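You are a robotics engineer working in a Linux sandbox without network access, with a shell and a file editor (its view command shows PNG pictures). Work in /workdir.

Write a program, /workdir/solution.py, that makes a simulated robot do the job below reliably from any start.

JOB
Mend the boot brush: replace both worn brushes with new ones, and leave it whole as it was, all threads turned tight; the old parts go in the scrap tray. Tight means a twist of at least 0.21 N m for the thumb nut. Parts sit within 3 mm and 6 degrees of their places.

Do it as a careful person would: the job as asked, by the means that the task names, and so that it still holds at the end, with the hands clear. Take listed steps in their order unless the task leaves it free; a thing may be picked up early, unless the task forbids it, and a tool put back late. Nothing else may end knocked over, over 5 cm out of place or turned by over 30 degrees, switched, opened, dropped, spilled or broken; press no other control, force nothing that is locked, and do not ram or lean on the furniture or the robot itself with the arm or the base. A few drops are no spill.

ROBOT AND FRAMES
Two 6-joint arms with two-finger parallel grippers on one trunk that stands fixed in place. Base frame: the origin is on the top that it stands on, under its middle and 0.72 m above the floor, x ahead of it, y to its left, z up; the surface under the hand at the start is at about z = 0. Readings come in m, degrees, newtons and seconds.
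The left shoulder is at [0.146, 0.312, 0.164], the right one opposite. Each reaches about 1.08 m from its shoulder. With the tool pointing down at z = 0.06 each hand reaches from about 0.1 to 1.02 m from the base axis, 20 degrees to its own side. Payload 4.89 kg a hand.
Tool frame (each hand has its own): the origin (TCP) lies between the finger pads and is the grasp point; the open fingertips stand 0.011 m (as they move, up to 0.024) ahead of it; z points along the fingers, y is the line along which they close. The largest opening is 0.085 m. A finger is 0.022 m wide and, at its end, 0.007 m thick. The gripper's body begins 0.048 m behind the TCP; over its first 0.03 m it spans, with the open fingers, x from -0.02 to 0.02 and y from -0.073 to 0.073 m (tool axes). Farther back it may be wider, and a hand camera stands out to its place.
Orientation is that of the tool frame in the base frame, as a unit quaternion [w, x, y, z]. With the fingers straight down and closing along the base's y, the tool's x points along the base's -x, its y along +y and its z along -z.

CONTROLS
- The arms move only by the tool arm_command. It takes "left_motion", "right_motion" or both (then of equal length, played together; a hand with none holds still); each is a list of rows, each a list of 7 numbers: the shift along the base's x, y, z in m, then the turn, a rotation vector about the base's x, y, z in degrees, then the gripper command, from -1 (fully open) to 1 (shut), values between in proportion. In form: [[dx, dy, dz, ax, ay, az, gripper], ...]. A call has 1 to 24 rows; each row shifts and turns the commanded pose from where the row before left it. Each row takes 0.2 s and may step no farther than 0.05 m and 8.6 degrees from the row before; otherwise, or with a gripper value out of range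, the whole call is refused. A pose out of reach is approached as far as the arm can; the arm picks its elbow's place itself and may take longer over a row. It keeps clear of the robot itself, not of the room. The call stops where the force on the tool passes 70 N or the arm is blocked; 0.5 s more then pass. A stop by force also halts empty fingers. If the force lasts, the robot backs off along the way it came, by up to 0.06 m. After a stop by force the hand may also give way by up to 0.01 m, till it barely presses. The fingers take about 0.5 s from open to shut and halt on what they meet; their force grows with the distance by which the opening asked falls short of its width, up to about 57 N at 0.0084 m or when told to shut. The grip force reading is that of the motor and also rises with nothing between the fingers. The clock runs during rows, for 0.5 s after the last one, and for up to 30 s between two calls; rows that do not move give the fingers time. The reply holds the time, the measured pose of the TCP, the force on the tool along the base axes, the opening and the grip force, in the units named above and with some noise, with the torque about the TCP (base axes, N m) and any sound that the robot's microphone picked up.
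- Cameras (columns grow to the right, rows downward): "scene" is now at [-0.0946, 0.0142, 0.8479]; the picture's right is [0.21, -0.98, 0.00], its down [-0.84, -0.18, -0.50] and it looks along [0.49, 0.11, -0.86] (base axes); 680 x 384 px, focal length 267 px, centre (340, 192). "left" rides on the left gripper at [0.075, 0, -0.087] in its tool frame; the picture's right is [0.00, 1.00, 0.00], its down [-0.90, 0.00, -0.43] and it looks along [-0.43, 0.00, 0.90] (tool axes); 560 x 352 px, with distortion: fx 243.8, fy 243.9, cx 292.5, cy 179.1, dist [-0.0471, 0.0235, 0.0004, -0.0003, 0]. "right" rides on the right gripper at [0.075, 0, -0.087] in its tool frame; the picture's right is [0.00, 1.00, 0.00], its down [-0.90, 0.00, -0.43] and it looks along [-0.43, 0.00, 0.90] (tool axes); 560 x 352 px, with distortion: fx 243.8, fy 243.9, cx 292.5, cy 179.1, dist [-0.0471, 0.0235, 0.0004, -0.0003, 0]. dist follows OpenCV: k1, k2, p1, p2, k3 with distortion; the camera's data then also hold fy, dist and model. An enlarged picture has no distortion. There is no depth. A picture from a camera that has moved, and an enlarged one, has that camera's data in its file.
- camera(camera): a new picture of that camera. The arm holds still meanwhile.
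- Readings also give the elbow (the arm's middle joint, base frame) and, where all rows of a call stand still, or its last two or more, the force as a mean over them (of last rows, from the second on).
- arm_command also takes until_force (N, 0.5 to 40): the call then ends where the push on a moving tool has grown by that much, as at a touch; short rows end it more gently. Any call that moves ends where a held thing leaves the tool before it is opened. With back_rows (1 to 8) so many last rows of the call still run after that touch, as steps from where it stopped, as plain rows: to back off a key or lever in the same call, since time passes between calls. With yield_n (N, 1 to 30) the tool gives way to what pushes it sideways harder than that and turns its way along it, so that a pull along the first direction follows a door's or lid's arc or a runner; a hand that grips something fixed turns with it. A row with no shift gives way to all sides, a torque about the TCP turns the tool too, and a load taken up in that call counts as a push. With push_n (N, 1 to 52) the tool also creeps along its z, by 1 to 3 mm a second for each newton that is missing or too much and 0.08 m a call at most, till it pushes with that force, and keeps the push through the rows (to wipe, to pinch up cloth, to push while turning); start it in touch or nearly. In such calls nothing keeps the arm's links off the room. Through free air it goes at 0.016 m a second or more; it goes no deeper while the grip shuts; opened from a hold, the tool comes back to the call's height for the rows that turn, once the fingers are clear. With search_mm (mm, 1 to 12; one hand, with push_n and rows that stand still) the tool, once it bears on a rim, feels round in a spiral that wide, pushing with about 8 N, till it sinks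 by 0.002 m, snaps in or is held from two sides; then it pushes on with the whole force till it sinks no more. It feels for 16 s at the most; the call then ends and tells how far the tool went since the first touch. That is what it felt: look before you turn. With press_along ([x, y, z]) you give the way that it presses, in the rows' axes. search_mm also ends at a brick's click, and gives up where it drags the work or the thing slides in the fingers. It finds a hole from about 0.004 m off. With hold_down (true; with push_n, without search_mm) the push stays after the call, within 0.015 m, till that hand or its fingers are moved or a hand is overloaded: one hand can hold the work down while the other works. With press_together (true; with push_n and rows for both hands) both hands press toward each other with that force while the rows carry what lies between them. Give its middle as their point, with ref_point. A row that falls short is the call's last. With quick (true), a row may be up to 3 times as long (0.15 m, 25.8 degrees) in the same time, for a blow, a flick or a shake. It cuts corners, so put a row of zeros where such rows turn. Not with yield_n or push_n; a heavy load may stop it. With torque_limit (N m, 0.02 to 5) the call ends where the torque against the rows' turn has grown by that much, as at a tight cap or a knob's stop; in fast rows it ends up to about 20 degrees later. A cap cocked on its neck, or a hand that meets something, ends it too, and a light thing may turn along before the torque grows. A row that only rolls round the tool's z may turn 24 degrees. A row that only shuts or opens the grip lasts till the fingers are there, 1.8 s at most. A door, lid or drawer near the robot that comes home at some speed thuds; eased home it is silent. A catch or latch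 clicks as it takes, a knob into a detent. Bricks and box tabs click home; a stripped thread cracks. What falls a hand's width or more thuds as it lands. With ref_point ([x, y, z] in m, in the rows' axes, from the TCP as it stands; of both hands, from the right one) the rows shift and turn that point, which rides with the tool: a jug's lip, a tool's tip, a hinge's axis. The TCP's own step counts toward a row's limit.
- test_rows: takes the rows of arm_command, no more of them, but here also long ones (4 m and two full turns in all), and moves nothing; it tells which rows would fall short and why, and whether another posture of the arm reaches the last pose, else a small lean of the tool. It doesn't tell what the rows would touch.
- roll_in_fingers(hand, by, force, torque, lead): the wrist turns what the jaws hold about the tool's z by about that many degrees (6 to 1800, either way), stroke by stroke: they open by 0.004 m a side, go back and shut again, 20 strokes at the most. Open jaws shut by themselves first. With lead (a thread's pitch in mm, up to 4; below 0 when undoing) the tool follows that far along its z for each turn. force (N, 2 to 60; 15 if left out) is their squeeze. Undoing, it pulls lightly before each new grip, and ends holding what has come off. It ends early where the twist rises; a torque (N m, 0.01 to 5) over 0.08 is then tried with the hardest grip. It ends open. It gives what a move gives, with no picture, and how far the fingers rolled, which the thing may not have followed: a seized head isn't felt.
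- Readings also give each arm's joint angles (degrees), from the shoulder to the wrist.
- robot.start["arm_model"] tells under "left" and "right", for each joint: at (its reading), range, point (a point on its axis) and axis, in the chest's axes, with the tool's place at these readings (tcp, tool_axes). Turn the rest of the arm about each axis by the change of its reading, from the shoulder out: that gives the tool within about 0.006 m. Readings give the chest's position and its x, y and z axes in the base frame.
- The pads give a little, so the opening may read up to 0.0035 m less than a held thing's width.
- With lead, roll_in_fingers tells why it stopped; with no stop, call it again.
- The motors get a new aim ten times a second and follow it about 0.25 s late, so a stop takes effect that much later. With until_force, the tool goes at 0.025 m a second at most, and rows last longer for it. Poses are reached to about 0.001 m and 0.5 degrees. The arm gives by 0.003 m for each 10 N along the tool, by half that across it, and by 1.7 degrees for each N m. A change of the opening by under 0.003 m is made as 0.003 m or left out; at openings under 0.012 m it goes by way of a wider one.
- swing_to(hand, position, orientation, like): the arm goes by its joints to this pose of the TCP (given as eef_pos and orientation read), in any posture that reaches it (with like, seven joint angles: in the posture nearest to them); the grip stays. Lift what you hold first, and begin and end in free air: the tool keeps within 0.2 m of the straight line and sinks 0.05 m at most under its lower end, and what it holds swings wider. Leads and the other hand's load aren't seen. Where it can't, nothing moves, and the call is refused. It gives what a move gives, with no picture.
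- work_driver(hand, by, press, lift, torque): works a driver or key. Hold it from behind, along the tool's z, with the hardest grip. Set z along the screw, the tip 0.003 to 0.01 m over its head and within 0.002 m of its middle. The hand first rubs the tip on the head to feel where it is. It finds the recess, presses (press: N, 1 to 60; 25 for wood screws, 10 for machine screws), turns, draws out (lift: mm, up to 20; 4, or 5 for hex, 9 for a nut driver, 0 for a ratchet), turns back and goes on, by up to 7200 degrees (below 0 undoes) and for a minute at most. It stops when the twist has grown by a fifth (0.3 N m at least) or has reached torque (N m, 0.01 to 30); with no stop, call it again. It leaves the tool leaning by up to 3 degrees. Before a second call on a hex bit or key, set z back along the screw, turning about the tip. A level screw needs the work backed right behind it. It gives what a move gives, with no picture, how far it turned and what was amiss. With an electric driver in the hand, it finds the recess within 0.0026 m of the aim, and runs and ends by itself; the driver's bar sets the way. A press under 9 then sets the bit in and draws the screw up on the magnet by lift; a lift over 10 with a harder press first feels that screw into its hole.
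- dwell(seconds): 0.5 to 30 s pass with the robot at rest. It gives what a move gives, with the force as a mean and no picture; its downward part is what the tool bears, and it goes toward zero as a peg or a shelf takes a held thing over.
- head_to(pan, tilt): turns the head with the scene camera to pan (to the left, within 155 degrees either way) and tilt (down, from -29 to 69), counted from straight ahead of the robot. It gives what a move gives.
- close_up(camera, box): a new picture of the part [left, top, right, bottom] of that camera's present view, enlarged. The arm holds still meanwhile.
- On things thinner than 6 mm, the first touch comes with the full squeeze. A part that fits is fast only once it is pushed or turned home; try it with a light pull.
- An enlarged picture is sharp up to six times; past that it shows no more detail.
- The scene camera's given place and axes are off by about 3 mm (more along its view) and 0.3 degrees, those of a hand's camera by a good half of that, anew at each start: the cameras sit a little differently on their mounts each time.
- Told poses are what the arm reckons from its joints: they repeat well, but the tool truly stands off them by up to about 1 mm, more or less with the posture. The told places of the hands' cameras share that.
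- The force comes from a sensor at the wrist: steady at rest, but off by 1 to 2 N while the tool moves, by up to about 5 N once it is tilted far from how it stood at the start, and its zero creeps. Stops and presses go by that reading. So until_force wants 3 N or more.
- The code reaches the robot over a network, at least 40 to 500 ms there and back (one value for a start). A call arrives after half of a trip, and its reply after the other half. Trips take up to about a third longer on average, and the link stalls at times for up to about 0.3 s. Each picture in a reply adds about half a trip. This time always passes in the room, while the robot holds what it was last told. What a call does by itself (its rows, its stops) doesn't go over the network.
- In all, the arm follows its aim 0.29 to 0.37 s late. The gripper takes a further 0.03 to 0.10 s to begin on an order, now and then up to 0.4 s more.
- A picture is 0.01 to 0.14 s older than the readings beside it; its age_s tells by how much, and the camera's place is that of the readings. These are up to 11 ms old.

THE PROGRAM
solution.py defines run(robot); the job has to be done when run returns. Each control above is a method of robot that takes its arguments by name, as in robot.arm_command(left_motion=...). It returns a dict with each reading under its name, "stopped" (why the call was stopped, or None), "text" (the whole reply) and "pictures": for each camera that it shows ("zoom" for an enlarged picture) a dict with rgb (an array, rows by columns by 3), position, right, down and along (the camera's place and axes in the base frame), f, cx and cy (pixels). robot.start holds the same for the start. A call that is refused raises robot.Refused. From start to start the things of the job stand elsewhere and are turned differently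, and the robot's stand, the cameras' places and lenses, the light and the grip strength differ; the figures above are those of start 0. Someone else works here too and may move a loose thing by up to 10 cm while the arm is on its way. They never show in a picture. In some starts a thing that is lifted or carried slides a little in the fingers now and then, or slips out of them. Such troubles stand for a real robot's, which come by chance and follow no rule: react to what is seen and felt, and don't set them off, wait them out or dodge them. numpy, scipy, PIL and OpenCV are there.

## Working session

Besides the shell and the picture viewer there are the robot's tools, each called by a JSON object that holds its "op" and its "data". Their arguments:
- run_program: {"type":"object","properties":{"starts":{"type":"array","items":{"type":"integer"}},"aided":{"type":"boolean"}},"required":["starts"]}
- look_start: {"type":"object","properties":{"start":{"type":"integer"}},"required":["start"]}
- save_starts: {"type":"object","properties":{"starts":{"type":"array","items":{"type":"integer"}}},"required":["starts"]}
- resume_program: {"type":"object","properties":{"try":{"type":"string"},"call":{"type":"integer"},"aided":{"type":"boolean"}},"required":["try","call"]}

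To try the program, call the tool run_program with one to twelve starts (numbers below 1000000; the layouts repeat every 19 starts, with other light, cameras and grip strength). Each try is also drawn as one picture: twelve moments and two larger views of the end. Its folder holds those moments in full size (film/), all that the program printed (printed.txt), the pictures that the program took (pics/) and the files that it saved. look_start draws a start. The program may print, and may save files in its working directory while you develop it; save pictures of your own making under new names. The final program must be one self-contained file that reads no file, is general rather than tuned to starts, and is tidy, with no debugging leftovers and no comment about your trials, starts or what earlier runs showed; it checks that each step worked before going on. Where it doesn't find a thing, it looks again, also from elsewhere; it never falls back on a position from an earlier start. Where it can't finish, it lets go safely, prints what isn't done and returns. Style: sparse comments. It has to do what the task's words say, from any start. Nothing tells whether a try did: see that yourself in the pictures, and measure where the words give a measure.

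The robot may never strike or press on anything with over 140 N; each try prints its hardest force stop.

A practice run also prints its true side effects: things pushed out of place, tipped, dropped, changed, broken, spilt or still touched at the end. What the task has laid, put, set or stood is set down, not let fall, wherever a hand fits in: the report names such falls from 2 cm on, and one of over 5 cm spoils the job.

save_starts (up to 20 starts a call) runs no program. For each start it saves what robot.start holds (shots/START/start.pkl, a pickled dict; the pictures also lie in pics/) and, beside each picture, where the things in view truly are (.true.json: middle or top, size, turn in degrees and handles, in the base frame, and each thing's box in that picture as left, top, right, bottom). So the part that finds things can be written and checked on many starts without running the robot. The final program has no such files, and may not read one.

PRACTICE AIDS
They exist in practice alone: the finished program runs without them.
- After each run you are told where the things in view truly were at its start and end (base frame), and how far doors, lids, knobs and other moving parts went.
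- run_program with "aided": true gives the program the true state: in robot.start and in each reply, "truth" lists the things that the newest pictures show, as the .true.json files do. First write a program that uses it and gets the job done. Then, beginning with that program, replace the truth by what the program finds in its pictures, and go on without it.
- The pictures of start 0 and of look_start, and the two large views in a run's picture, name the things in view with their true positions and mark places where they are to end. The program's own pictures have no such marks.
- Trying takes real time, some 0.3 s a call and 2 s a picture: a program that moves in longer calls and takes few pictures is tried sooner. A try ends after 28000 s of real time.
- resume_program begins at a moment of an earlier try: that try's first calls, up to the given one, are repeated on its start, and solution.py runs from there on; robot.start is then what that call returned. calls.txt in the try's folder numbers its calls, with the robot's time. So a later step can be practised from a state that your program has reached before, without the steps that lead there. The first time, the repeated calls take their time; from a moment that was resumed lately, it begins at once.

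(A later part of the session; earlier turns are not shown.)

```bash
cd /workdir && cat dev/part1.py
```

```text
import copy
from dataclasses import dataclass
from functools import lru_cache
from itertools import combinations, product

import cv2
import numpy as np
from scipy.optimize import least_squares
from scipy.spatial.transform import Rotation

MM = 0.001
RNG = np.random.default_rng(0)
inv, norm = np.linalg.inv, np.linalg.norm


# ---------------------------------------------------------------- poses (4 x 4)

def placed(position, rotation):
    result = np.eye(4)
    result[:3, :3], result[:3, 3] = rotation.as_matrix(), position
    return result


def pose(position=(0, 0, 0), roll=0.0, pitch=0.0, yaw=0.0):
    return placed(position, Rotation.from_euler("xyz", [roll, pitch, yaw], degrees=True))


def poses(steps):
    result = np.tile(np.eye(4), (len(steps), 1, 1))
    result[:, :3, :3] = Rotation.from_euler("xyz", steps[:, 3:], degrees=True).as_matrix()
    result[:, :3, 3] = steps[:, :3]
    return result


def carried(where, points):
    return np.asarray(points) @ where[:3, :3].T + where[:3, 3]


def yaw_of(where):
    return np.degrees(np.arctan2(-where[0, 1], where[1, 1]))


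def raised(where, height):
    return pose([0, 0, height]) @ where


def turn_between(start, goal):
    return Rotation.from_matrix(goal[:3, :3] @ start[:3, :3].T).as_rotvec(degrees=True)


def gap(one, other):
    """The distance and the angle between two poses."""
    return norm(one[:3, 3] - other[:3, 3]), norm(turn_between(one, other))


# ---------------------------------------------------------------- shapes

# Hue (degrees), saturation, value and roughness of each kind of surface.
LOOKS = {
    "green": ((95, 155), (0.3, 0.7), (0.15, 1), (0, 1)),
    "red": ((-15, 12), (0.6, 1), (0.1, 1), (0, 1)),
    "wood": ((20, 34), (0.42, 0.72), (0.3, 1), (0, 1)),
    "brass": ((30, 62), (0.62, 1), (0.3, 1), (0, 1)),
    "old wood": ((20, 38), (0.28, 0.55), (0.15, 0.75), (0, 0.6)),
    "grey": ((18, 45), (0.12, 0.5), (0.08, 0.6), (0.55, 1)),
    "bed": ((10, 30), (0.3, 0.85), (0, 0.4), (0.45, 1)),
    "steel": ((-60, 300), (0, 0.33), (0.3, 1), (0, 1)),
    "rim": ((-60, 300), (0, 0.28), (0.3, 1), (0, 1)),
    "mat": ((35, 220), (0, 0.3), (0.05, 0.6), (0, 0.4)),
}


def rectangle(x0, x1, y0, y1):
    return np.array([[x0, y0], [x1, y0], [x1, y1], [x0, y1]]) * MM


def polygon(radius, sides, centre=(0, 0)):
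    angles = np.arange(sides) * 2 * np.pi / sides
    return (np.c_[np.cos(angles), np.sin(angles)] * radius + centre) * MM


def along(start, end, step):
    count = max(1, round(norm(end - start) / step))
    return start + np.outer((np.arange(count) + 0.5) / count, end - start)


class Shape:
    """A part as boxes, with sample points on its edges and its faces. Sizes are given in mm."""

    def __init__(self, step):
        self.step = step * MM
        self.boxes = np.zeros((0, 2, 3))
        self.edges = np.zeros((0, 4, 3))  # point, direction, normals of the two faces
        self.faces = np.zeros((0, 2, 3))  # point, normal
        self.looks = np.zeros(0, int)

    def line(self, start, end, normal, other):
        rows = [[point, (end - start) / norm(end - start), normal, other] for point in along(start, end, self.step)]
        self.edges = np.concatenate([self.edges, rows])

    def ring(self, outline, z, up=1, wall=True):
        for a, b in zip(outline, np.roll(outline, -1, 0)):
            side = np.r_[b[1] - a[1], a[0] - b[0], 0] / norm(b - a)
            self.line(np.r_[a, z * MM], np.r_[b, z * MM], [0, 0, up], side if wall else [0, 0, up])
        return self

    def paint(self, points, normal, look):
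        self.faces = np.concatenate([self.faces, [[point, normal] for point in points]])
        self.looks = np.r_[self.looks, [list(LOOKS).index(look)] * len(points)]

    def prism(self, outline, z0, z1, look=None, edges=True):
        low, high = np.r_[outline.min(0), z0 * MM], np.r_[outline.max(0), z1 * MM]
        self.boxes = np.concatenate([self.boxes, [[(low + high) / 2, (high - low) / 2]]])
        sides = [np.r_[b[1] - a[1], a[0] - b[0], 0] / norm(b - a) for a, b in zip(outline, np.roll(outline, -1, 0))]
        if edges:
            self.ring(outline, z1).ring(outline, z0, -1)
            for k in range(4 * (len(outline) == 4)):
                self.line(np.r_[outline[k], z0 * MM], np.r_[outline[k], z1 * MM], sides[k - 1], sides[k])
        if look:
            step = 2.5 * self.step
            if len(outline) == 4:
                flat = [[x, y] for x, in along(low[:1], high[:1], step) for y, in along(low[1:2], high[1:2], step)]
            else:
                flat = outline.mean(0) * 0.35 + outline * 0.65
            self.paint([[x, y, z1 * MM] for x, y in flat], [0, 0, 1], look)
            self.paint([[x, y, z0 * MM] for x, y in flat], [0, 0, -1], look)
            for a, b, side in zip(outline, np.roll(outline, -1, 0), sides):
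                self.paint([[x, y, (z0 + z1) / 2 * MM] for x, y in along(a, b, step)], side, look)
        return self

    def hole(self, centre, radius, z, points=16):
        outline = polygon(radius, points, centre)
        return self.ring(outline, z, 1, False).ring(outline, -z, -1, False)

    def add(self, other, where):
        turn, shift = where[:3, :3].T, where[:3, 3]
        edges, faces = other.edges @ turn, other.faces @ turn
        edges[:, 0] += shift
        faces[:, 0] += shift
        boxes = np.stack([other.boxes[:, 0] @ turn + shift, other.boxes[:, 1] @ abs(turn)], 1)
        self.boxes, self.edges = np.concatenate([self.boxes, boxes]), np.concatenate([self.edges, edges])
        self.faces, self.looks = np.concatenate([self.faces, faces]), np.r_[self.looks, other.looks]
        return self

    def corners(self):
        return self.boxes[:, None, 0] + self.boxes[:, None, 1] * list(product((-1, 1), repeat=3))

    def points(self):
        return np.concatenate([*self.corners(), self.edges[::2, 0], self.faces[:, 0]])

    def distance(self, points):
        """From points in the shape's own axes to its nearest box; below 0 inside."""
        gap = abs(points[..., None, :] - self.boxes[:, 0]) - self.boxes[:, 1]
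        return (norm(np.maximum(gap, 0), axis=-1) + np.minimum(gap.max(-1), 0)).min(-1)

    def hides(self, points, eye):
        """Whether one of the boxes lies between each point and the eye."""
        ray = (eye - points)[:, None] + 1e-9
        half = self.boxes[:, 1] - 0.5 * MM
        t0, t1 = ((self.boxes[:, 0] + sign * half - points[:, None]) / ray for sign in (-1, 1))
        enter, leave = np.minimum(t0, t1).max(-1), np.maximum(t0, t1).min(-1)
        return ((enter < leave) & (leave > 0) & (enter < 1)).any(-1)

    def exposed(self):
        """Leaves out the samples where two of the boxes join."""
        point, _, one, other = self.edges.transpose(1, 0, 2)
        outside = [self.distance(point + (a * one + b * other) * MM) > 0 for a, b in ((1, -0.3), (-0.3, 1))]
        self.edges = self.edges[outside[0] & outside[1]]
        keep = self.distance(self.faces[:, 0] + self.faces[:, 1] * 2 * MM) > 0
        self.faces, self.looks = self.faces[keep], self.looks[keep]
        return self


# The sizes of the product's parts.
STUDS = np.array([[-58, -96], [58, -96], [58, 96], [-58, 96]])
WALL_TOP, STUD_TOP = 48, 107


def nut_shape():
    shape = Shape(2).prism(polygon(15, 12), -3.2, 7.2, "brass")
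    shape.boxes[0] = [[0, 0, 0], [14.5 * MM, 14.5 * MM, 8 * MM]]
    shape.ring(polygon(14.2, 12), 8, 1, False).ring(polygon(14.2, 12), -4, -1, False)
    return shape.hole((0, 0), 5, 8, 24)


def brush_shape(wood, bristles):
    shape = Shape(5).prism(rectangle(-85, 85, -28, 0), -17, 17, wood)
    shape.prism(rectangle(-80, 80, 0, 28), -14, 14, bristles, edges=False)
    return shape.hole((-58, -14), 5, 17).hole((58, -14), 5, 17)


def clamp_shape():
    shape = Shape(7).prism(rectangle(85, 99, -110, 110), -6, 6, "green")
    for y in (-96, 96):
        shape.prism(rectangle(-85, 85, y - 14, y + 14), -6, 6, "green").hole((-58, y), 5.2, 6).hole((58, y), 5.2, 6)
    return shape.exposed()


def stud_shape():
    shape = Shape(1).ring(polygon(3, 24), 0, 1, False).ring(polygon(4, 24), -2.3, 1, False)
    return shape.prism(polygon(2.8, 8), WALL_TOP - STUD_TOP, -3, edges=False)


def frame_shape():
    shape = Shape(8).prism(rectangle(-100, 100, -118, 118), 0, 10)
    shape.prism(rectangle(-90, 90, -64, 64), 10, 40, "bed", edges=False)
    for y in (-95, 95):
        shape.prism(rectangle(-90, 90, y - 15, y + 15), 10, WALL_TOP, "green")
    for stud in STUDS:
        shape.prism(polygon(4, 8, stud), WALL_TOP, STUD_TOP, edges=False)
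    return shape


def tray_shape():
    shape = Shape(8).prism(rectangle(-115, 115, -90, 90), 0, 4, "steel", edges=False)
    for wall in ((-115, -112, -90, 90), (112, 115, -90, 90), (-115, 115, -90, -87), (-115, 115, 87, 90)):
        shape.prism(rectangle(*wall), 4, 26, edges=False)
    shape.paint([[x * MM, y * MM, 26 * MM] for x in (-112, 112) for y in range(-70, 71, 10)], [0, 0, 1], "rim")
    return shape.ring(rectangle(-116, 116, -91, 91), 26, 1, False).ring(rectangle(-112.5, 112.5, -87, 87), 26, 1, False)


NUT, CLAMP, STUD, FRAME, TRAY = nut_shape(), clamp_shape(), stud_shape(), frame_shape(), tray_shape()
BOARD = Shape(20).prism(rectangle(-134, 134, -464, 464), -1, 0, "mat")
NEW_BRUSH, WORN_BRUSH = brush_shape("wood", "red"), brush_shape("old wood", "grey")


# ---------------------------------------------------------------- pictures

BINS = 8
SPREADS = (4.0, 1.5)


def sample(image, spots):
    spots = spots.astype(np.float32)
    return cv2.remap(image, spots[..., 0], spots[..., 1], cv2.INTER_LINEAR, borderMode=cv2.BORDER_REPLICATE)


def told_pose(picture):
    return placed(picture["position"], Rotation.from_matrix(np.c_[picture["right"], picture["down"], picture["along"]]))


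class View:
    """A picture without distortion, the camera's pose, and maps of its edges and surfaces."""

    def __init__(self, picture, mount, blockers=()):
        self.told = told_pose(picture)
        self.pose = self.told @ mount
        self.f, self.centre = picture["f"], np.array([picture["cx"], picture["cy"]])
        rgb = np.ascontiguousarray(picture["rgb"], np.uint8)
        if picture.get("dist") is not None:
            lens = np.array([[self.f, 0, self.centre[0]], [0, picture.get("fy", self.f), self.centre[1]], [0, 0, 1]])
            ideal = np.array([[self.f, 0, self.centre[0]], [0, self.f, self.centre[1]], [0, 0, 1]])
            rgb = cv2.undistort(rgb, lens, np.array(picture["dist"], float), None, ideal)
        self.rgb = rgb
        self.size = np.array(rgb.shape[1::-1])
        self.free = np.pad(~self.outline(blockers)[3:-3, 3:-3], 3)
        self.tone = cv2.GaussianBlur(np.log(rgb.astype(np.float32) + 25), (0, 0), 0.8)
        self.make_maps()

    def make_maps(self):
        gx, gy = (cv2.Sobel(self.tone, cv2.CV_32F, *order, scale=1 / 8) for order in ((1, 0), (0, 1)))
        xx, xy, yy = (gx * gx).mean(2), (gx * gy).mean(2), (gy * gy).mean(2)
        strength = np.tanh(np.sqrt(xx + yy) / 0.05)
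        angle = np.arctan2(2 * xy, xx - yy) / 2
        layers = [strength * np.cos(angle - k * np.pi / BINS) ** 16 for k in range(BINS)]
        self.edge_maps = []
        for spread in SPREADS:
            kernel = cv2.getStructuringElement(cv2.MORPH_ELLIPSE, (2 * int(spread * 0.7) + 1,) * 2)
            wide = [cv2.GaussianBlur(cv2.dilate(layer.astype(np.float32), kernel), (0, 0), spread * 0.6) for layer in layers]
            self.edge_maps.append(np.stack([layer - 0.7 * cv2.blur(layer, (31, 31)) for layer in wide]))
        hsv = cv2.cvtColor(cv2.GaussianBlur(self.rgb.astype(np.float32) / 255, (0, 0), 1.2), cv2.COLOR_RGB2HSV)
        traits = ((hsv[..., 0] + 60) % 360 - 60, hsv[..., 1], hsv[..., 2], cv2.medianBlur(strength.astype(np.float32), 5))
        self.look_maps = np.stack([
            np.prod([np.clip(1 - np.maximum(low - trait, trait - high) / soft, 0, 1)
                     for trait, (low, high), soft in zip(traits, ranges, (7, 0.1, 0.12, 0.3))], 0)
            for ranges in LOOKS.values()])

    def outline(self, hulls):
        mask = np.zeros(self.rgb.shape[:2], np.uint8)
        for points in hulls:
            spots, depth = self.project(points)
            if (depth > 0.01).sum() > 2:
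                cv2.fillConvexPoly(mask, cv2.convexHull(spots[depth > 0.01].astype(np.int32)), 1)
        return mask > 0

    def without(self, hulls):
        """A copy in which nothing can be found where these other things show."""
        other, keep = copy.copy(self), ~self.outline(hulls)
        other.edge_maps, other.look_maps = [maps * keep for maps in self.edge_maps], self.look_maps * keep
        return other

    def project(self, points):
        local = carried(inv(self.pose), points)
        return self.f * local[..., :2] / np.maximum(local[..., 2:], 1e-3) + self.centre, local[..., 2]

    def pixels(self, local):
        """Whole pixels of points in the camera's axes, and whether these are in free view."""
        depth = np.maximum(local[:, 2], 1e-3)
        u = np.clip(self.f * local[:, 0] / depth + self.centre[0] + 0.5, 0, self.size[0] - 1).astype(np.int32)
        v = np.clip(self.f * local[:, 1] / depth + self.centre[1] + 0.5, 0, self.size[1] - 1).astype(np.int32)
        return u, v, self.free[v, u]

    def agreement(self, edges, faces, looks, trials, level):
        """For each trial pose, the summed evidence and the count of the samples in view: edges, then each look."""
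        local = (inv(self.pose) @ trials).astype(np.float32)
        turn, shift = local[:, :3, :3], local[:, :3, 3:]
        eye = -(turn * shift).sum(1)
        edges, faces = edges.astype(np.float32), faces.astype(np.float32)

        def facing(points, normals):
            return eye @ normals.T > (points * normals).sum(1)

        at, way = turn @ edges[:, 0].T + shift, turn @ edges[:, 1].T
        u, v, seen = self.pixels(at)
        seen &= facing(edges[:, 0], edges[:, 2]) | facing(edges[:, 0], edges[:, 3])
        angle = np.arctan2(way[:, 1] * at[:, 2] - at[:, 1] * way[:, 2], way[:, 0] * at[:, 2] - at[:, 0] * way[:, 2])
        bins = np.rint(angle * (BINS / np.pi) + BINS / 2).astype(np.int32) % BINS
        evidence, count = (self.edge_maps[level][bins, v, u] * seen).sum(1), seen.sum(1)
        u, v, seen = self.pixels(turn @ faces[:, 0].T + shift)
        seen &= facing(faces[:, 0], faces[:, 1])
        kinds = (looks[:, None] == np.unique(looks)).astype(np.float32)
        return np.array([np.c_[evidence, self.look_maps[looks, v, u] * seen @ kinds], np.c_[count, seen @ kinds]])

    def match_edges(self, shape, where, reach):
        """Pairs the shape's visible edge samples with the picture's edges up to reach pixels away."""
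        eye = carried(inv(where), self.pose[:3, 3])
        point, way, one, other = shape.edges.transpose(1, 0, 2)
        sight = (eye - point) / norm(eye - point, axis=1)[:, None]
        u, v, seen = self.pixels(carried(inv(self.pose) @ where, point)[:, :, None])
        seen = seen[:, 0] & (np.maximum((sight * one).sum(1), (sight * other).sum(1)) > 0.1)
        if len(shape.boxes) > 1:
            seen &= ~shape.hides(point, eye)
        point, way = point[seen], way[seen]
        if not len(point):
            return point, np.zeros((0, 2)), np.zeros((0, 2)), np.zeros(0)
        spot = self.project(carried(where, point))[0]
        tangent = self.project(carried(where, point + 1e-4 * way))[0] - spot
        tangent /= norm(tangent, axis=1)[:, None] + 1e-12
        normal = tangent[:, ::-1] * [1, -1]
        offsets = np.arange(-reach - 1, reach + 1.01, 0.5)
        line = spot[:, None] + offsets[:, None] * normal[:, None]
        profile = sum(sample(self.tone, line + side * tangent[:, None]) for side in (-1, 0, 1)) / 3
        slope = norm(profile[:, 2:] - profile[:, :-2], axis=2) / np.sqrt(3)
        before, middle, after = slope[:, :-2], slope[:, 1:-1], slope[:, 2:]
        offsets = offsets[2:-2]
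        peaks = np.tanh(middle / 0.06) * (middle >= before) * (middle > after) * (middle > 0.008)
        best = (peaks * np.exp(-(offsets / reach) ** 2)).argmax(1)
        pick = np.arange(len(best)), best
        fine = 0.25 * (before[pick] - after[pick]) / np.minimum(before[pick] - 2 * middle[pick] + after[pick], -1e-9)
        found = spot + (offsets[best] + np.clip(fine, -0.25, 0.25))[:, None] * normal
        return point, found, normal, np.sqrt(peaks[pick])


class Fit:
    """The pose of a shape that best explains some views, within limits (mm, degrees) about a guess."""

    NUDGE = np.array([1e-5] * 3 + [1e-2] * 3)

    def __init__(self, shape, views, guess, limits, pivot=None, seeds=2000):
        self.shape, self.views = shape, views
        self.pivot = pose(guess[:3, 3]) if pivot is None else pivot
        self.base = inv(self.pivot) @ guess
        self.limits = np.maximum(np.array(limits) * [MM, MM, MM, 1, 1, 1], 1e-9)
        finalists = [self.refine(step) for step in self.search(seeds)]
        self.value, self.edge, self.look, self.pose = max(finalists, key=lambda entry: entry[0])

    def place(self, steps):
        return self.pivot @ poses(steps.reshape(-1, 6)) @ self.base

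    def evidence(self, steps, level, budget):
        """How well the edges and the surfaces agree with each trial."""
        shape, trials = self.shape, self.place(steps)
        edges, faces = (slice(None, None, max(1, len(points) // budget) | 1) for points in (shape.edges, shape.faces))
        edges, looks, faces = shape.edges[edges], shape.looks[faces], shape.faces[faces]
        sums, counts = np.concatenate([sum(view.agreement(edges, faces, looks, trials[k:k + 2000], level) for view in self.views)
                                       for k in range(0, len(trials), 2000)], 1)
        edge = sums[:, 0] / np.maximum(counts[:, 0], 0.4 * len(edges))
        if not len(faces):
            return edge, np.ones(len(trials))
        kinds = (sums[:, 1:] + 0.3) / (counts[:, 1:] + 1)
        return edge, (kinds.mean(1) + kinds.min(1)) / 2

    def score(self, steps, level, budget):
        edge, look = self.evidence(steps, level, budget)
        return 2 * edge + look

    def strides(self, steps):
        """For each trial, a basis of changes that move its outline by about a pixel."""
        points = self.shape.edges[::len(self.shape.edges) // 20, 0]
        trials = self.place(steps[:, None] + np.r_[np.zeros((1, 6)), np.diag(self.NUDGE)])
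        points = points @ trials[:, :3, :3].transpose(0, 2, 1) + trials[:, None, :3, 3]
        spots = np.concatenate([view.project(points)[0] for view in self.views], 1).reshape(len(steps), 7, -1)
        slopes = (spots[:, 1:] - spots[:, :1]) * (self.limits / self.NUDGE)[:, None]
        metric = slopes @ slopes.transpose(0, 2, 1) / spots.shape[2] * 2 + 64 * np.eye(6)
        return inv(np.linalg.cholesky(metric)) * self.limits

    def search(self, seeds):
        steps = np.r_[np.zeros((1, 6)), RNG.uniform(-1, 1, (seeds, 6)) * self.limits]
        scores = self.score(steps, 0, 70)
        for keep, jump, level in ((150, 6, 0), (100, 5, 0), (60, 4, 0), (40, 3, 0), (30, 3, 1), (20, 2, 1), (12, 1, 1)):
            parents, count = steps[np.argsort(-scores)[:keep]], 1800 // keep
            changes = RNG.normal(size=(keep, count, 6)) * RNG.uniform(0, jump, (keep, count, 1))
            changes[:, 0] = 0
            broods = np.clip(parents[:, None] + changes @ self.strides(parents), -1.3 * self.limits, 1.3 * self.limits)
            scores = self.score(broods, level, 150).reshape(keep, count)
            steps, scores = broods[np.arange(keep), scores.argmax(1)], scores.max(1)
        return steps[np.argsort(-scores)[:5]]

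    def misses(self, pairs, step):
        where = self.place(step)[0]
        return np.concatenate([((view.project(carried(where, point))[0] - found) * normal).sum(1)
                               for view, (point, found, normal, _) in zip(self.views, pairs)])

    def refine(self, step):
        for reach in (3, 2.5, 2, 2, 1.5):
            pairs = [view.match_edges(self.shape, self.place(step)[0], reach) for view in self.views]
            strength = np.concatenate([pair[3] for pair in pairs])
            miss = self.misses(pairs, step)
            slopes = np.stack([self.misses(pairs, step + d) - miss for d in np.diag(self.NUDGE)], 1) * self.limits / self.NUDGE
            change = np.zeros(6)
            for _ in range(3):
                weight = strength / (1 + ((miss + slopes @ change) / (0.3 * reach)) ** 2)
                normal = slopes.T * weight @ slopes + 4 * np.eye(6)
                change = -np.linalg.solve(normal, slopes.T @ (weight * miss) + 4 * step / self.limits)
            step = step + change * self.limits
        matched = strength * np.exp(-self.misses(pairs, step) ** 2)
        edge = matched.sum() / max(len(matched), 0.3 * len(self.shape.edges))
        look = self.evidence(step, 1, 1000)[1][0]
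        return edge + 0.5 * look, edge, look, self.place(step)[0]


def calibrate(views, fits, height):
    """The camera's true pose against its told one, from views of one nut whose height is about known."""
    seen = [carried(inv(view.pose), fit.pose[:3, 3]) for view, fit in zip(views, fits)]

    def misses(values):
        mount = poses(values[None, :6] * [MM, MM, MM, 1, 1, 1])[0]
        result = [values[:6] / [2, 2, 3, 0.25, 0.25, 0.25], [(values[8] - height / MM) / 0.5]]
        for view, point in zip(views, seen):
            miss = (carried(inv(view.told @ mount), values[6:] * MM) - point) / MM
            depth = miss @ point / norm(point)
            result += [(miss - depth * point / norm(point)) / 0.1, [depth / 0.5]]
        return np.concatenate(result)

    best = least_squares(misses, np.r_[np.zeros(6), fits[0].pose[:3, 3] / MM], loss="soft_l1")
    return poses(best.x[None, :6] * [MM, MM, MM, 1, 1, 1])[0]
```

```bash
cd /workdir && cat dev/harness.py dev/rv.py dev/lg dev/build.sh dev/mock.py
```

```text
# ======== development harness ========
import pickle, time, os, sys, traceback
np.set_printoptions(precision=1, suppress=True, linewidth=250)
os.makedirs('v', exist_ok=True)
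_H = dict(depth=0, t0=time.time(), n=0, calls=0, job=None, truth=None, pic=0)
def _log(*a):
    j = _H['job']; t = j.arm.state['time_s'] if j else 0
    with open('log.txt', 'a') as f: print(f"[{t:6.1f}|{time.time()-_H['t0']:5.0f}|c{_H['calls']}]" + ' ' * _H['depth'], *a, file=f)
def _P(T):
    if T is None: return 'None'
    R = T[:3, :3] if T[2, 2] > 0 else T[:3, :3] @ DOWN[:3, :3]
    return f"{T[:3,3]*1000}{Rotation.from_matrix(R).as_euler('xyz', degrees=True)}" + ('' if T[2, 2] > 0 else 'v')
def _A(a):
    if isinstance(a, Thing): return f"{a.name}#{_H['job'].parts.index(a) if a in _H['job'].parts else ''}"
    if isinstance(a, np.ndarray): return _P(a) if a.shape == (4, 4) else str(a * 1000)
    if isinstance(a, (int, float, bool, np.floating, np.bool_)): return f'{a:.4g}'
    return '.' if a is not None else ''
def _wrap(name):
    f = getattr(Job, name)
    def g(self, *a, **k):
        _log(name, *map(_A, a)); _H['depth'] += 1
        try: return f(self, *a, **k)
        except Exception as e:
            if not getattr(e, 'seen', 0): _log('!!', repr(e)); e.seen = 1
            raise
        finally: _H['depth'] -= 1
    setattr(Job, name, g)
_QUIET = set('view view_of notice assembly move_frame clearance swept room follow go feel plan_grasp suited seated over_seat wind attempt mend look_down __init__ known_shapes obstacles'.split())
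for _n in list(vars(Job)):
    if callable(getattr(Job, _n)) and _n not in _QUIET and not _n.startswith('_'): _wrap(_n)
class _Robot:
    def __init__(s, r): s.r = r; s.start = r.start; s.Refused = r.Refused
    def __getattr__(s, name):
        def call(**k):
            o = getattr(s.r, name)(**k); _H['calls'] += 1
            if o.get('truth'): _H['truth'] = o['truth']['things'] if isinstance(o['truth'], dict) else o['truth']
            if 'left_eef_pos' in o:
                T = placed(o['left_eef_pos'], Rotation.from_quat(np.roll(o['left_orientation'], -1)))
                extra = [l[:170] for l in o['text'].split('\n') if l and not l.startswith(('left_', 'right_', 'chest', 'head', 'time_s', 'left joints', 'right joints', 'truth'))]
                _log('  >', len(k.get('left_motion', ())), {a: b for a, b in k.items() if 'motion' not in a} or '', _P(T), 'j', o['left_joint angles'][-1], 'F', o['left_force'], 'M', o['left_moment'], 'w', o['left_opening'], o['left_grip_force'], extra or '')
            return o
        return call
_vi = View.__init__
def _view_init(s, picture, mount, blockers=()):
    _vi(s, picture, mount, blockers); _H['pic'] += 1; s.id = _H['pic']; s.truth = _H['truth']; s.masks = []
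    os.makedirs('v', exist_ok=True)
    p = dict(picture); p['rgb'] = cv2.imencode('.png', np.ascontiguousarray(picture['rgb'], np.uint8))[1]
    pickle.dump((p, mount, list(blockers), s.truth), open(f'v/{s.id:03d}.pkl', 'wb'))
View.__init__ = _view_init
_wo = View.without
def _without(s, hulls):
    o = _wo(s, hulls); o.masks = s.masks + list(hulls); return o
View.without = _without
_fi = Fit.__init__
_NAMES = {id(NUT): 'thumb nut', id(CLAMP): 'clamp frame', id(NEW_BRUSH): 'new brush', id(WORN_BRUSH): 'worn brush', id(STUD): 'stud', id(TRAY): 'tray', id(BOARD): 'mat'}
def _fit_init(s, shape, views, guess, limits, pivot=None, seeds=2000):
    _fi(s, shape, views, guess, limits, pivot, seeds); _H['n'] += 1
    name = _NAMES.get(id(shape), 'frame'); tr = [x for x in (views[-1].truth or []) if x['name'] == name]
    c = carried(s.pose, [0.007 * (name == 'clamp frame'), 0, 0]); e = ''
    if tr:
        x = min(tr, key=lambda x: norm(c - x['centre'])); e = f"err {(c - x['centre'])*1000} yaw {x['yaw']} tilt {x['tilt']}"
    _log(f"  FIT{_H['n']} v{[v.id for v in views]} {name} {_P(s.pose)} val {s.value:.2f} e {s.edge:.2f} l {s.look:.2f}", e)
    pickle.dump(dict(name=name, shape=vars(shape) if name == 'frame' else None, views=[(v.id, v.masks) for v in views], guess=guess, limits=limits, pivot=pivot, seeds=seeds, pose=s.pose, value=s.value), open(f"v/fit{_H['n']:03d}.pkl", 'wb'))
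Fit.__init__ = _fit_init
_ji = Job.__init__
def _job_init(s, robot):
    _ji(s, robot); _H['job'] = s
Job.__init__ = _job_init
_at = Job.attempt
def _attempt(s, step, *parts):
    d = {k: v for k, v in vars(s).items() if k in ('eye', 'mount')}
    d['things'] = [{k: v for k, v in vars(t).items() if k not in ('kind', 'shape')} for t in [s.mat, s.frame, s.tray] + s.parts]
    pickle.dump(d, open(f"v/state{_H['calls']:04d}.pkl", 'wb'))
    return _at(s, step, *parts)
Job.attempt = _attempt
_run = run
def run(robot):
    try: _run(_Robot(robot))
    except Exception: _log(traceback.format_exc()); print('CRASH', traceback.format_exc()[-200:])
import sys,pickle,glob,time; sys.path.insert(0,'/workdir/dev'); sys.dont_write_bytecode=True
from lib import *
import lib
np.set_printoptions(precision=2,suppress=True,linewidth=220)
SH={'thumb nut':NUT,'clamp frame':CLAMP,'new brush':NEW_BRUSH,'worn brush':WORN_BRUSH,'stud':STUD,'tray':TRAY,'mat':BOARD}
def getview(run,i,mount=None):
    p,m,bl,t=pickle.load(open(f'{run}/v/{i:03d}.pkl','rb')); p=dict(p); p['rgb']=cv2.imdecode(p['rgb'],1)
    v=View(p,m if mount is None else mount,bl); v.truth=t; v.name=f'{run[5:]} v{i}'; v.mount=m; return v
def getfit(run,i):
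    d=pickle.load(open(f'{run}/v/fit{i:03d}.pkl','rb'))
    if d['shape']: sh=Shape(8); vars(sh).update(d['shape']); d['shape']=sh
    else: d['shape']=SH[d['name']]
    d['vs']=[getview(run,k).without(m) if m else getview(run,k) for k,m in d['views']]; d['id']=i; return d
def refit(d,**k):
    d={**d,**k}; return Fit(d['shape'],d['vs'],d['guess'],d['limits'],d['pivot'],d['seeds'])
def draw(v,items,sc=1,mask=True,text=''):
    im=v.rgb[:,:,::-1].copy()
    if mask: im[~v.free]=im[~v.free]*0.7+np.array([60,0,0])
    im=cv2.resize(im,None,fx=sc,fy=sc,interpolation=cv2.INTER_CUBIC)
    for sh,T in items:
        pt,found,n,st=v.match_edges(sh,T,1.5)
        if not len(pt): continue
        sp=v.project(carried(T,pt))[0]
        for s,f,q in zip(sp,found,st):
            ok=q>0.4 and norm(s-f)<1
            cv2.circle(im,tuple((((s+0.5)*sc-0.5)*16).astype(int)),14,(255,255,0) if ok else (255,0,255),-1,cv2.LINE_AA,4)
    cv2.putText(im,v.name+' '+text,(3,12),0,0.4,(0,0,0),3); cv2.putText(im,v.name+' '+text,(3,12),0,0.4,(255,255,255),1)
    return im
def mont(ims,cols,out='pics/a.png'):
    H=max(i.shape[0] for i in ims);W=max(i.shape[1] for i in ims); rows=(len(ims)+cols-1)//cols
    M=np.zeros((rows*H,cols*W,3),np.uint8)
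    for k,i in enumerate(ims): M[k//cols*H:k//cols*H+i.shape[0],k%cols*W:k%cols*W+i.shape[1]]=i
    cv2.imwrite(out,M)
def eul(T): return Rotation.from_matrix(T[:3,:3]).as_euler('xyz',degrees=True)
def desc(F): return f'{F.pose[:3,3]*1000} {eul(F.pose)} val {F.value:.2f} edge {F.edge:.2f} look {F.look:.2f}'
if __name__=='__main__':
    ims=[]
    for a in sys.argv[1:]:
        if a.startswith('runs'): run=a.rstrip('/'); continue
        if a[0]=='v': ims.append(draw(getview(run,int(a[1:])),[],mask=False)); continue
        d=getfit(run,int(a)); ims+=[draw(v,[(d['shape'],d['pose'])],text=f"fit{a} {d['value']:.2f}") for v in d['vs']]
    mont(ims,min(3,len(ims)))
#!/bin/bash
# lg run pattern nth lines
awk -v p="$2" -v n="${3:-1}" -v L="${4:-40}" '$0~p{c++; if(c==n)on=1} on&&k++<L' runs/$1/log.txt | sed "s/ F \[/ F[/; s/, /,/g; s/  */ /g; s/|[ 0-9]*|/|/; s/\[ /[/g; s/ \]/]/g; s/'until_force': /uf/; s/'torque_limit': /tl/; s/stopped in row/stop/; s/(left hand): the force on the tool changed.*/ touch/; s/(left hand): the torque.*/ torque/" | cut -c1-${W:-175}
#!/bin/bash
cd /workdir
if [ "$1" = final ]; then cat dev/part1.py dev/part2.py > solution.py; else cat dev/part1.py dev/part2.py dev/harness.py $1 > solution.py; fi
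cat dev/part1.py dev/part2.py > dev/lib.py
python -c "import ast;ast.parse(open('solution.py').read())" && wc -l solution.py
import sys,pickle,os,json,time; sys.path.insert(0,'/workdir'); sys.dont_write_bytecode=True
os.makedirs('/tmp/mock',exist_ok=True); os.chdir('/tmp/mock'); open('log.txt','w')
import solution as S
from solution import *
st=int(sys.argv[1])
start=pickle.load(open(f'/workdir/shots/{st}/start.pkl','rb'))
tj=json.load(open(f'/workdir/shots/{st}/pics/000_scene.true.json'))['things']
news=[pose(x['centre'],yaw=x['yaw']+90+180*(st%2)) for x in tj if x['name']=='new brush']
while len(news)<2: news.append(pose([.37,.55,.026],yaw=170))
class Refused(Exception): pass
class R:
    Refused=Refused
    def __init__(s):
        s.start=start; s.T=placed(start['left_eef_pos'],Rotation.from_quat(np.roll(start['left_orientation'],-1))); s.w=.085; s.t=0; s.j=start['left_joint angles'][-1]; s.turns=0
    def out(s,stopped=None):
        return {'time_s':s.t,'left_eef_pos':s.T[:3,3].round(4).tolist(),'left_orientation':np.roll(Rotation.from_matrix(s.T[:3,:3]).as_quat(),1).round(3).tolist(),'left_opening':round(s.w,4),'left_grip_force':0,'left_force':[0,0,0],'left_moment':[0,0,.45],'left_joint angles':[round(s.j,1)],'stopped':stopped,'text':stopped or ''}
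    def dwell(s,seconds): return s.out()
    def arm_command(s,left_motion=None,right_motion=None,**k):
        job=S._H['job']
        for r in left_motion or right_motion:
            assert norm(r[:3])<=.05 and (norm(r[3:6])<=8.6 or (norm(r[3:6])<24 and norm(r[:3])==0)) and -1<=r[6]<=1,r
        assert len(left_motion or right_motion)<=24
        s.t+=1
        for r in left_motion or []:
            s.t+=.2
            s.T=placed(s.T[:3,3]+r[:3],Rotation.from_rotvec(r[3:6],degrees=True)*Rotation.from_matrix(s.T[:3,:3]))
            j=job.arm.split(s.T)[6]; assert abs(j-s.j)<60 and abs(j)<174,(j,s.j); s.j=j
            w=(1-r[6])/2*.085
            near=[p for p in job.parts if p.pose is not None and p.shape.distance(carried(inv(p.pose)@s.T,[0,0,.018]))<.004]
            if job.load: near=[job.load]
            s.w=max([w]+[p.kind.width for p in near[:1]])
            if k.get('torque_limit')==.1:
                s.turns+=norm(r[3:6])
                if s.turns>6*360: s.turns=0; return s.out('torque')
        if 'until_force' in k and job.load and left_motion[0][2]<-.00125:
            s.T[2,3]+=.003; return s.out('touch')
        return s.out()
class V: id=0; truth=None; masks=[]
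V.without=lambda s,h:s
Job.view=lambda s,*a,**k:V()
class F:
    n=0
    def __init__(s,shape,views,guess,limits,pivot=None,seeds=0):
        s.pose=guess.copy(); s.value=s.edge=1
        if seeds>5000:
            if shape is BOARD: s.pose=pose([.37,.095,.009])
            elif shape is TRAY: s.pose=pose([.37,-.27,.009])
            elif shape is NEW_BRUSH: s.pose=news[F.n%2]; F.n+=1
            else: s.pose=pose([.37,.21,.009])
S.Fit=F; S.calibrate=lambda *a:pose()
t=time.time(); r=R(); run(r); print(st,'sim',r.t,'cpu',time.time()-t,'calls',S._H['calls'])
```

```bash
cd /workdir && sed -n 360,376p dev/part2.py; ls runs/014_start0; ls runs/014_start0/film | head -20; ls start0/pics
```

```text
    # ---- moving

    def clearance(self, points, skip=None):
        things = [thing for thing in [self.frame, self.tray] + self.parts if thing not in (skip, self.load)]
        shapes = [(thing.shape, thing.pose) for thing in things] + [(BEHIND, self.mat.pose)]
        return min((shape.distance(carried(inv(where), points)).min() for shape, where in shapes if where is not None), default=1)

    def swept(self, tool):
        points = hand_points(round(self.arm.opening, 3))
        return carried(tool, np.r_[points, carried(self.hold, self.load.shape.points())] if self.load else points)

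    def room(self, tool):
        """How far the hand and its load stay from all things, and from any that may have been moved."""
        points = self.swept(tool)
        return min(self.clearance(points), points[:, 2].min() - MAT_TOP - 0.032)

    def follow(self):
calls.txt
film
film.png
log.txt
pics
printed.txt
solution.py
v
00_0s.png
01_31s.png
02_59s.png
03_115s.png
04_149s.png
05_198s.png
06_251s.png
07_317s.png
08_397s.png
09_555s.png
10_686s.png
11_832s.png
000_left.json
000_left.png
000_right.json
000_right.png
000_scene.json
000_scene.png
```

View /workdir/start0/pics/000_scene.png

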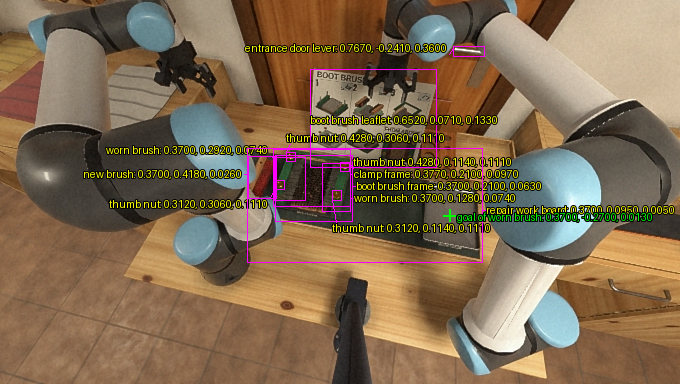

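```bash
cd /workdir && W=210 dev/lg 014_start0 'put_on clamp' 1 110
```

```text
[737.1|c333] put_on clamp#0
[737.1|c333] thread_on clamp#0
[737.1|c333] seats clamp#0
[737.1|c333] fetch clamp#0 .
[737.1|c333] approach clamp#0 .
[737.1|c334] > 1 [372.1 293.4 136.2][-0.2 1.1 -0.1]v j -1.6 F[0.3,0.0,-0.1] M [-0.01,0.02,-0.02] w 0.0419 0.0 
[739.4|c334] travel [420.1 -128.9 78.1][-0.1 0.5 -179.8]v
[739.4|c335] > 1 [372. 293.6 156.2][-0.2 1.1 -0.1]v j -1.6 F[-0.2,0.0,-0.2] M [-0.01,-0.05,-0.04] w 0.0419 0.0 
[740.7|c336] > 24 [415. -81.5 156.][0.2 0.4 -162.1]v j -119.8 F[-0.2,0.3,0.0] M [-0.06,-0.03,-0.02] w 0.0419 0.0 
[746.4|c337] > 3 [420.8 -127.7 156.5][-0.1 0.3 -179.7]v j -134.7 F[0.1,0.2,-0.1] M [-0.05,-0.02,-0.02] w 0.0419 0.0 
[748.0|c338] > 2 [421.1 -128. 78.2][0. 0.3 -179.5]v j -134.7 F[-0.1,0.5,0.1] M [-0.09,-0.03,-0.01] w 0.0419 0.2 
[749.4|c338] observe clamp#0
[749.4|c339] FIT71 v[68] clamp frame [397.4 -32.6 15.][0.1 -0.5 0.2] val 1.12 e 0.76 l 0.73 err [-0.6 1.4 0.1] yaw -90.0 tilt 0
[749.4|c339] close_on clamp#0 [420.5 -128.6 33.][-0.1 0.5 -179.8]v
[749.4|c340] > 1 [421. -127.8 67.7][0. 0.3 -179.5]v j -134.7 F[0.6,0.3,0.5] M [-0.06,0.08,0.01] w 0.0419 0.0 
[751.4|c341] > 9 {uf8} [420.3 -128.1 32.9][-0.1 0.8 179.9]v j -135.0 F[0.2,0.1,0.1] M [-0.04,0.02,-0.02] w 0.0419 0.1 
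[754.2|c342] > 1 [420.3 -128.1 33.2][-0. 0.9 179.9]v j -135.0 F[-0.8,0.2,1.1] M [-0.15,-0.17,0.02] w 0.0282 56.6 
[755.6|c342] lift clamp#0
[755.6|c343] > 4 {uf15} [421.2 -128. 48.3][0.1 0.7 179.9]v j -135.1 F[-0.5,0.4,-2.0] M [-0.28,-0.08,-0.03] w 0.0282 56.8 
[757.4|c343] seats clamp#0
[757.4|c343] nearest .
[757.4|c343] sight_studs [369.1 211.6 97.][0. 0. 0.1]
[757.4|c343] sight_stud [427.2 115.7 116.] [392. 116.2 115.2][0.1 0.4 179.8]v
[757.4|c343] travel [352.2 146.6 178.1][0.1 0.4 179.8]v
[757.4|c344] > 4 [420.4 -127.9 177.9][-0. 0.7 179.9]v j -135.1 F[0.7,-0.3,-2.2] M [-0.17,0.08,-0.04] w 0.0282 57.0 
[759.2|c345] > 8 [352.4 147.3 177.9][0.3 0.5 179.8]v j -157.0 F[-0.2,-0.1,-2.4] M [-0.18,-0.03,-0.03] w 0.0282 57.0 
[761.7|c346] FIT72 v[69] stud [426.7 115.3 116.][-0. 0. -0.] val 1.15 e 0.65 l 1.00 
[761.7|c346] sight_stud [311.2 115.6 116.] [392. 116.2 115.2][0.1 0.4 179.8]v
[761.7|c346] travel [236.2 146.4 178.1][0.1 0.4 179.8]v
[761.7|c347] > 3 [236.2 147.5 178.4][0.1 0.6 179.9]v j -147.2 F[0.9,0.2,-1.5] M [-0.24,0.11,-0.03] w 0.0282 56.5 
[764.0|c348] FIT73 v[70] stud [310.9 115. 116.][-0. 0. -0.] val 1.19 e 0.69 l 1.00 
[764.0|c348] seats clamp#0
[764.0|c348] nearest .
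[764.0|c348] bring [368.6 211.2 97.][0. 0. 0.1] 0.032
[764.0|c348] travel [391.6 115.7 167.2][0.1 0.4 179.8]v
[764.0|c349] > 4 [392.6 115.8 177.5][-0. 0.6 179.8]v j -155.0 F[-0.5,0.3,-2.2] M [-0.26,-0.06,-0.02] w 0.0282 57.3 
[766.6|c350] > 1 [392.1 115.7 166.9][-0. 0.6 179.8]v j -154.9 F[-0.2,0.2,-1.3] M [-0.26,-0.02,-0.01] w 0.0282 56.7 
[767.8|c350] check_hold
[767.8|c351] FIT74 v[71] clamp frame [369.7 212.4 140.5][-1.8 -0.1 -0.2] val 1.21 e 0.74 l 0.94 err [-0.3 0.4 0.5] yaw -90.0 tilt 2
[767.8|c352] > 1 [391.4 114.4 152.7][-1.6 0.1 -179.7]v j -153.4 F[0.4,0.6,-1.5] M [-0.3,0.03,-0.02] w 0.0282 56.6 
[769.8|c352] check_hold
[769.8|c353] FIT75 v[72] clamp frame [367.6 211.5 129.4][-0.3 0.3 0.2] val 1.23 e 0.76 l 0.94 err [-0.4 0.5 0.4] yaw -90.0 tilt 1
[769.8|c354] > 1 [392.2 114.1 151.8][-1.8 0.6 -179.7]v j -153.3 F[-0.1,0.2,-1.8] M [-0.25,-0.03,-0.04] w 0.0282 57.3 
[771.8|c354] check_hold
[771.8|c355] FIT76 v[73] clamp frame [368.9 211.7 128.8][-0.1 -0.1 0.3] val 1.24 e 0.77 l 0.95 err [-0.1 0.8 0.8] yaw -90.0 tilt 1
[771.8|c356] > 1 [392.3 113.1 151.9][-2.1 0.3 179.8]v j -153.6 F[0.0,0.0,-1.7] M [-0.23,0.0,-0.04] w 0.0282 56.3 
[773.8|c356] check_hold
[773.8|c357] FIT77 v[74] clamp frame [369.8 210.8 129.3][0.1 0.1 -0.3] val 1.26 e 0.78 l 0.95 err [-0.2 0.8 0.3] yaw -90.0 tilt 1
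[773.8|c358] > 1 [391.2 113.8 151.5][-1.6 0.3 -179.7]v j -153.3 F[0.3,0.6,-1.4] M [-0.3,0.05,-0.02] w 0.0282 57.0 
[775.8|c359] > 9 {uf5} [391.4 113.2 141.3][-1.7 0.3 -179.8]v j -153.3 F[0.7,0.3,-2.2] M [-0.25,0.06,-0.04] w 0.0282 57.0 
[778.6|c360] > 13 {uf5} [391.5 113.7 120.7][-2.5 0.5 -179.7]v j -152.8 F[0.0,0.6,-1.3] M [-0.18,-0.02,0.02] w 0.0282 56.4 ["stop 13  touch
[782.2|c360] release
[782.2|c361] > 1 [391.6 113.8 120.9][-2.1 0.6 -179.7]v j -153.1 F[0.0,0.5,-0.1] M [-0.08,-0.02,-0.02] w 0.0384 0.1 
[783.6|c362] > 2 [390.7 112.4 165.5][-2.1 0.6 -179.7]v j -152.9 F[0.3,0.0,-0.5] M [0.0,0.05,-0.04] w 0.0384 0.0 
[785.0|c362] observe clamp#0
[785.0|c363] FIT78 v[75] clamp frame [368.3 211.7 103.5][3.6 -0.5 0.3] val 1.16 e 0.72 l 0.87 err [0.3 0.7 -0.4] yaw -90.0 tilt 3
[785.0|c363] seats clamp#0
[785.0|c363] !! Trouble("the clamp doesn't lie on its seat")
[785.0|c363] let_go
[785.0|c363] rise
[785.0|c364] > 2 [390.3 111.9 220.][-2.1 0.6 -179.7]v j -152.8 F[0.6,0.6,-0.7] M [-0.11,0.07,-0.04] w 0.0384 0.1 
[787.1|c364] survey
[787.1|c364] overview 0
[787.1|c364] travel [410.6 399.2 396.1][0. 15. 0.]v
[787.1|c365] > 5 [390.3 112.2 395.2][-2.1 0.7 -179.7]v j -152.8 F[0.3,0.4,0.1] M [-0.07,0.03,-0.03] w 0.0384 0.0 
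[789.2|c366] > 23 [411.1 399.8 396.][0.1 14.9 0.1]v j -15.3 F[0.4,-0.2,0.1] M [0.0,0.03,-0.05] w 0.0384 0.1 
[794.7|c367] travel [410.6 -120.8 396.1][0. 15. 0.]v
[794.7|c368] > 14 [411.5 -120.9 395.7][0. 14.7 0.]v j 40.4 F[0.2,1.0,0.0] M [-0.17,0.01,0.02] w 0.0384 0.1 
[799.4|c369] find_layout .
[799.4|c369] FIT79 v[76,77] frame [369.7 209.3 9.][0. 0. 0.2] val 0.54 e 0.35 l 0.38 
[799.4|c369] overview 1
[799.4|c369] travel [470.6 499.2 446.1][0. 15. 0.]v
[799.4|c370] > 2 [411.5 -121. 445.8][-0.1 14.6 -0.]v j 40.4 F[0.3,-0.4,-0.6] M [0.02,0.05,-0.05] w 0.0384 0.0 
[802.1|c371] > 16 [470.9 500. 445.7][-0. 15.3 -0.2]v j -25.1 F[0.4,-1.0,-0.5] M [0.09,0.04,-0.06] w 0.0384 0.1 
[806.5|c372] travel [470.6 -20.8 446.1][0. 15. 0.]v
[806.5|c373] > 14 [470.7 -21. 445.8][0.3 15.2 0.1]v j 30.3 F[0.6,0.2,-0.5] M [-0.07,0.09,-0.02] w 0.0384 0.0 
[811.9|c374] find_layout .
[811.9|c374] FIT80 v[78,79] frame [367.3 209.6 9.][0. 0. -0.2] val 0.59 e 0.38 l 0.40 
[811.9|c374] overview 2
[811.9|c374] travel [380.6 299.2 476.1][0. 15. 0.]v
[811.9|c375] > 1 [470.7 -20.3 475.9][0.3 15.1 0.1]v j 30.3 F[0.7,0.1,-0.7] M [-0.06,0.1,-0.02] w 0.0384 0.0 
[814.4|c376] > 9 [381.3 298.2 475.6][-0.1 15.3 -0.]v j -1.8 F[0.4,0.1,-0.4] M [-0.03,0.04,-0.02] w 0.0384 0.1 
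[818.0|c377] travel [380.6 -220.8 476.1][0. 15. 0.]v
[818.0|c378] > 13 [380. -171.3 475.][-0.9 14.9 -2.4]v j 42.8 F[0.1,-0.4,-0.7] M [0.02,0.05,-0.04] w 0.0384 0.0 ['left hand out of reach,approached as far as the arm can: row 12 (row 12: joint 3 at its end (1 is
[822.0|c379] > 2 [379.9 -121.1 472.8][-1.8 15.1 -4.7]v j 37.4 F[0.6,-0.3,-0.4] M [0.04,0.08,-0.04] w 0.0384 0.1 
[823.5|c379] !! Trouble('a move was cut short')
[823.5|c379] let_go
[823.5|c379] rise
[823.5|c379] survey
[823.5|c379] overview 0
[823.5|c379] travel [410.6 399.2 396.1][0. 15. 0.]v
[823.5|c380] > 15 [409.5 448.6 473.][-1.1 15. -2.1]v j -24.5 F[0.3,-0.4,-0.4] M [0.04,0.02,-0.04] w 0.0384 0.1 
[827.5|c381] > 2 [408.9 498.3 471.4][-2.1 14.8 -4.4]v j -33.4 F[0.3,0.3,0.1] M [-0.06,0.0,-0.02] w 0.0384 0.1 
[828.9|c381] !! Trouble('a move was cut short')
[828.9|c381] let_go
[828.9|c381] rise
[828.9|c381] survey
[828.9|c381] overview 0
[828.9|c381] travel [410.6 399.2 396.1][0. 15. 0.]v
[828.9|c382] > 2 [410.2 448.3 471.2][-0.8 15.2 -2.5]v j -24.5 F[0.8,1.2,-0.7] M [-0.21,0.13,0.03] w 0.0384 0.0 
[830.2|c383] > 2 [409.4 498. 469.6][-1.7 14.8 -4.7]v j -33.3 F[0.0,-0.4,-0.9] M [0.04,0.01,-0.01] w 0.0384 0.1 
[831.6|c383] !! Trouble('a move was cut short')
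[831.6|c383] let_go
[831.6|c383] rise
```

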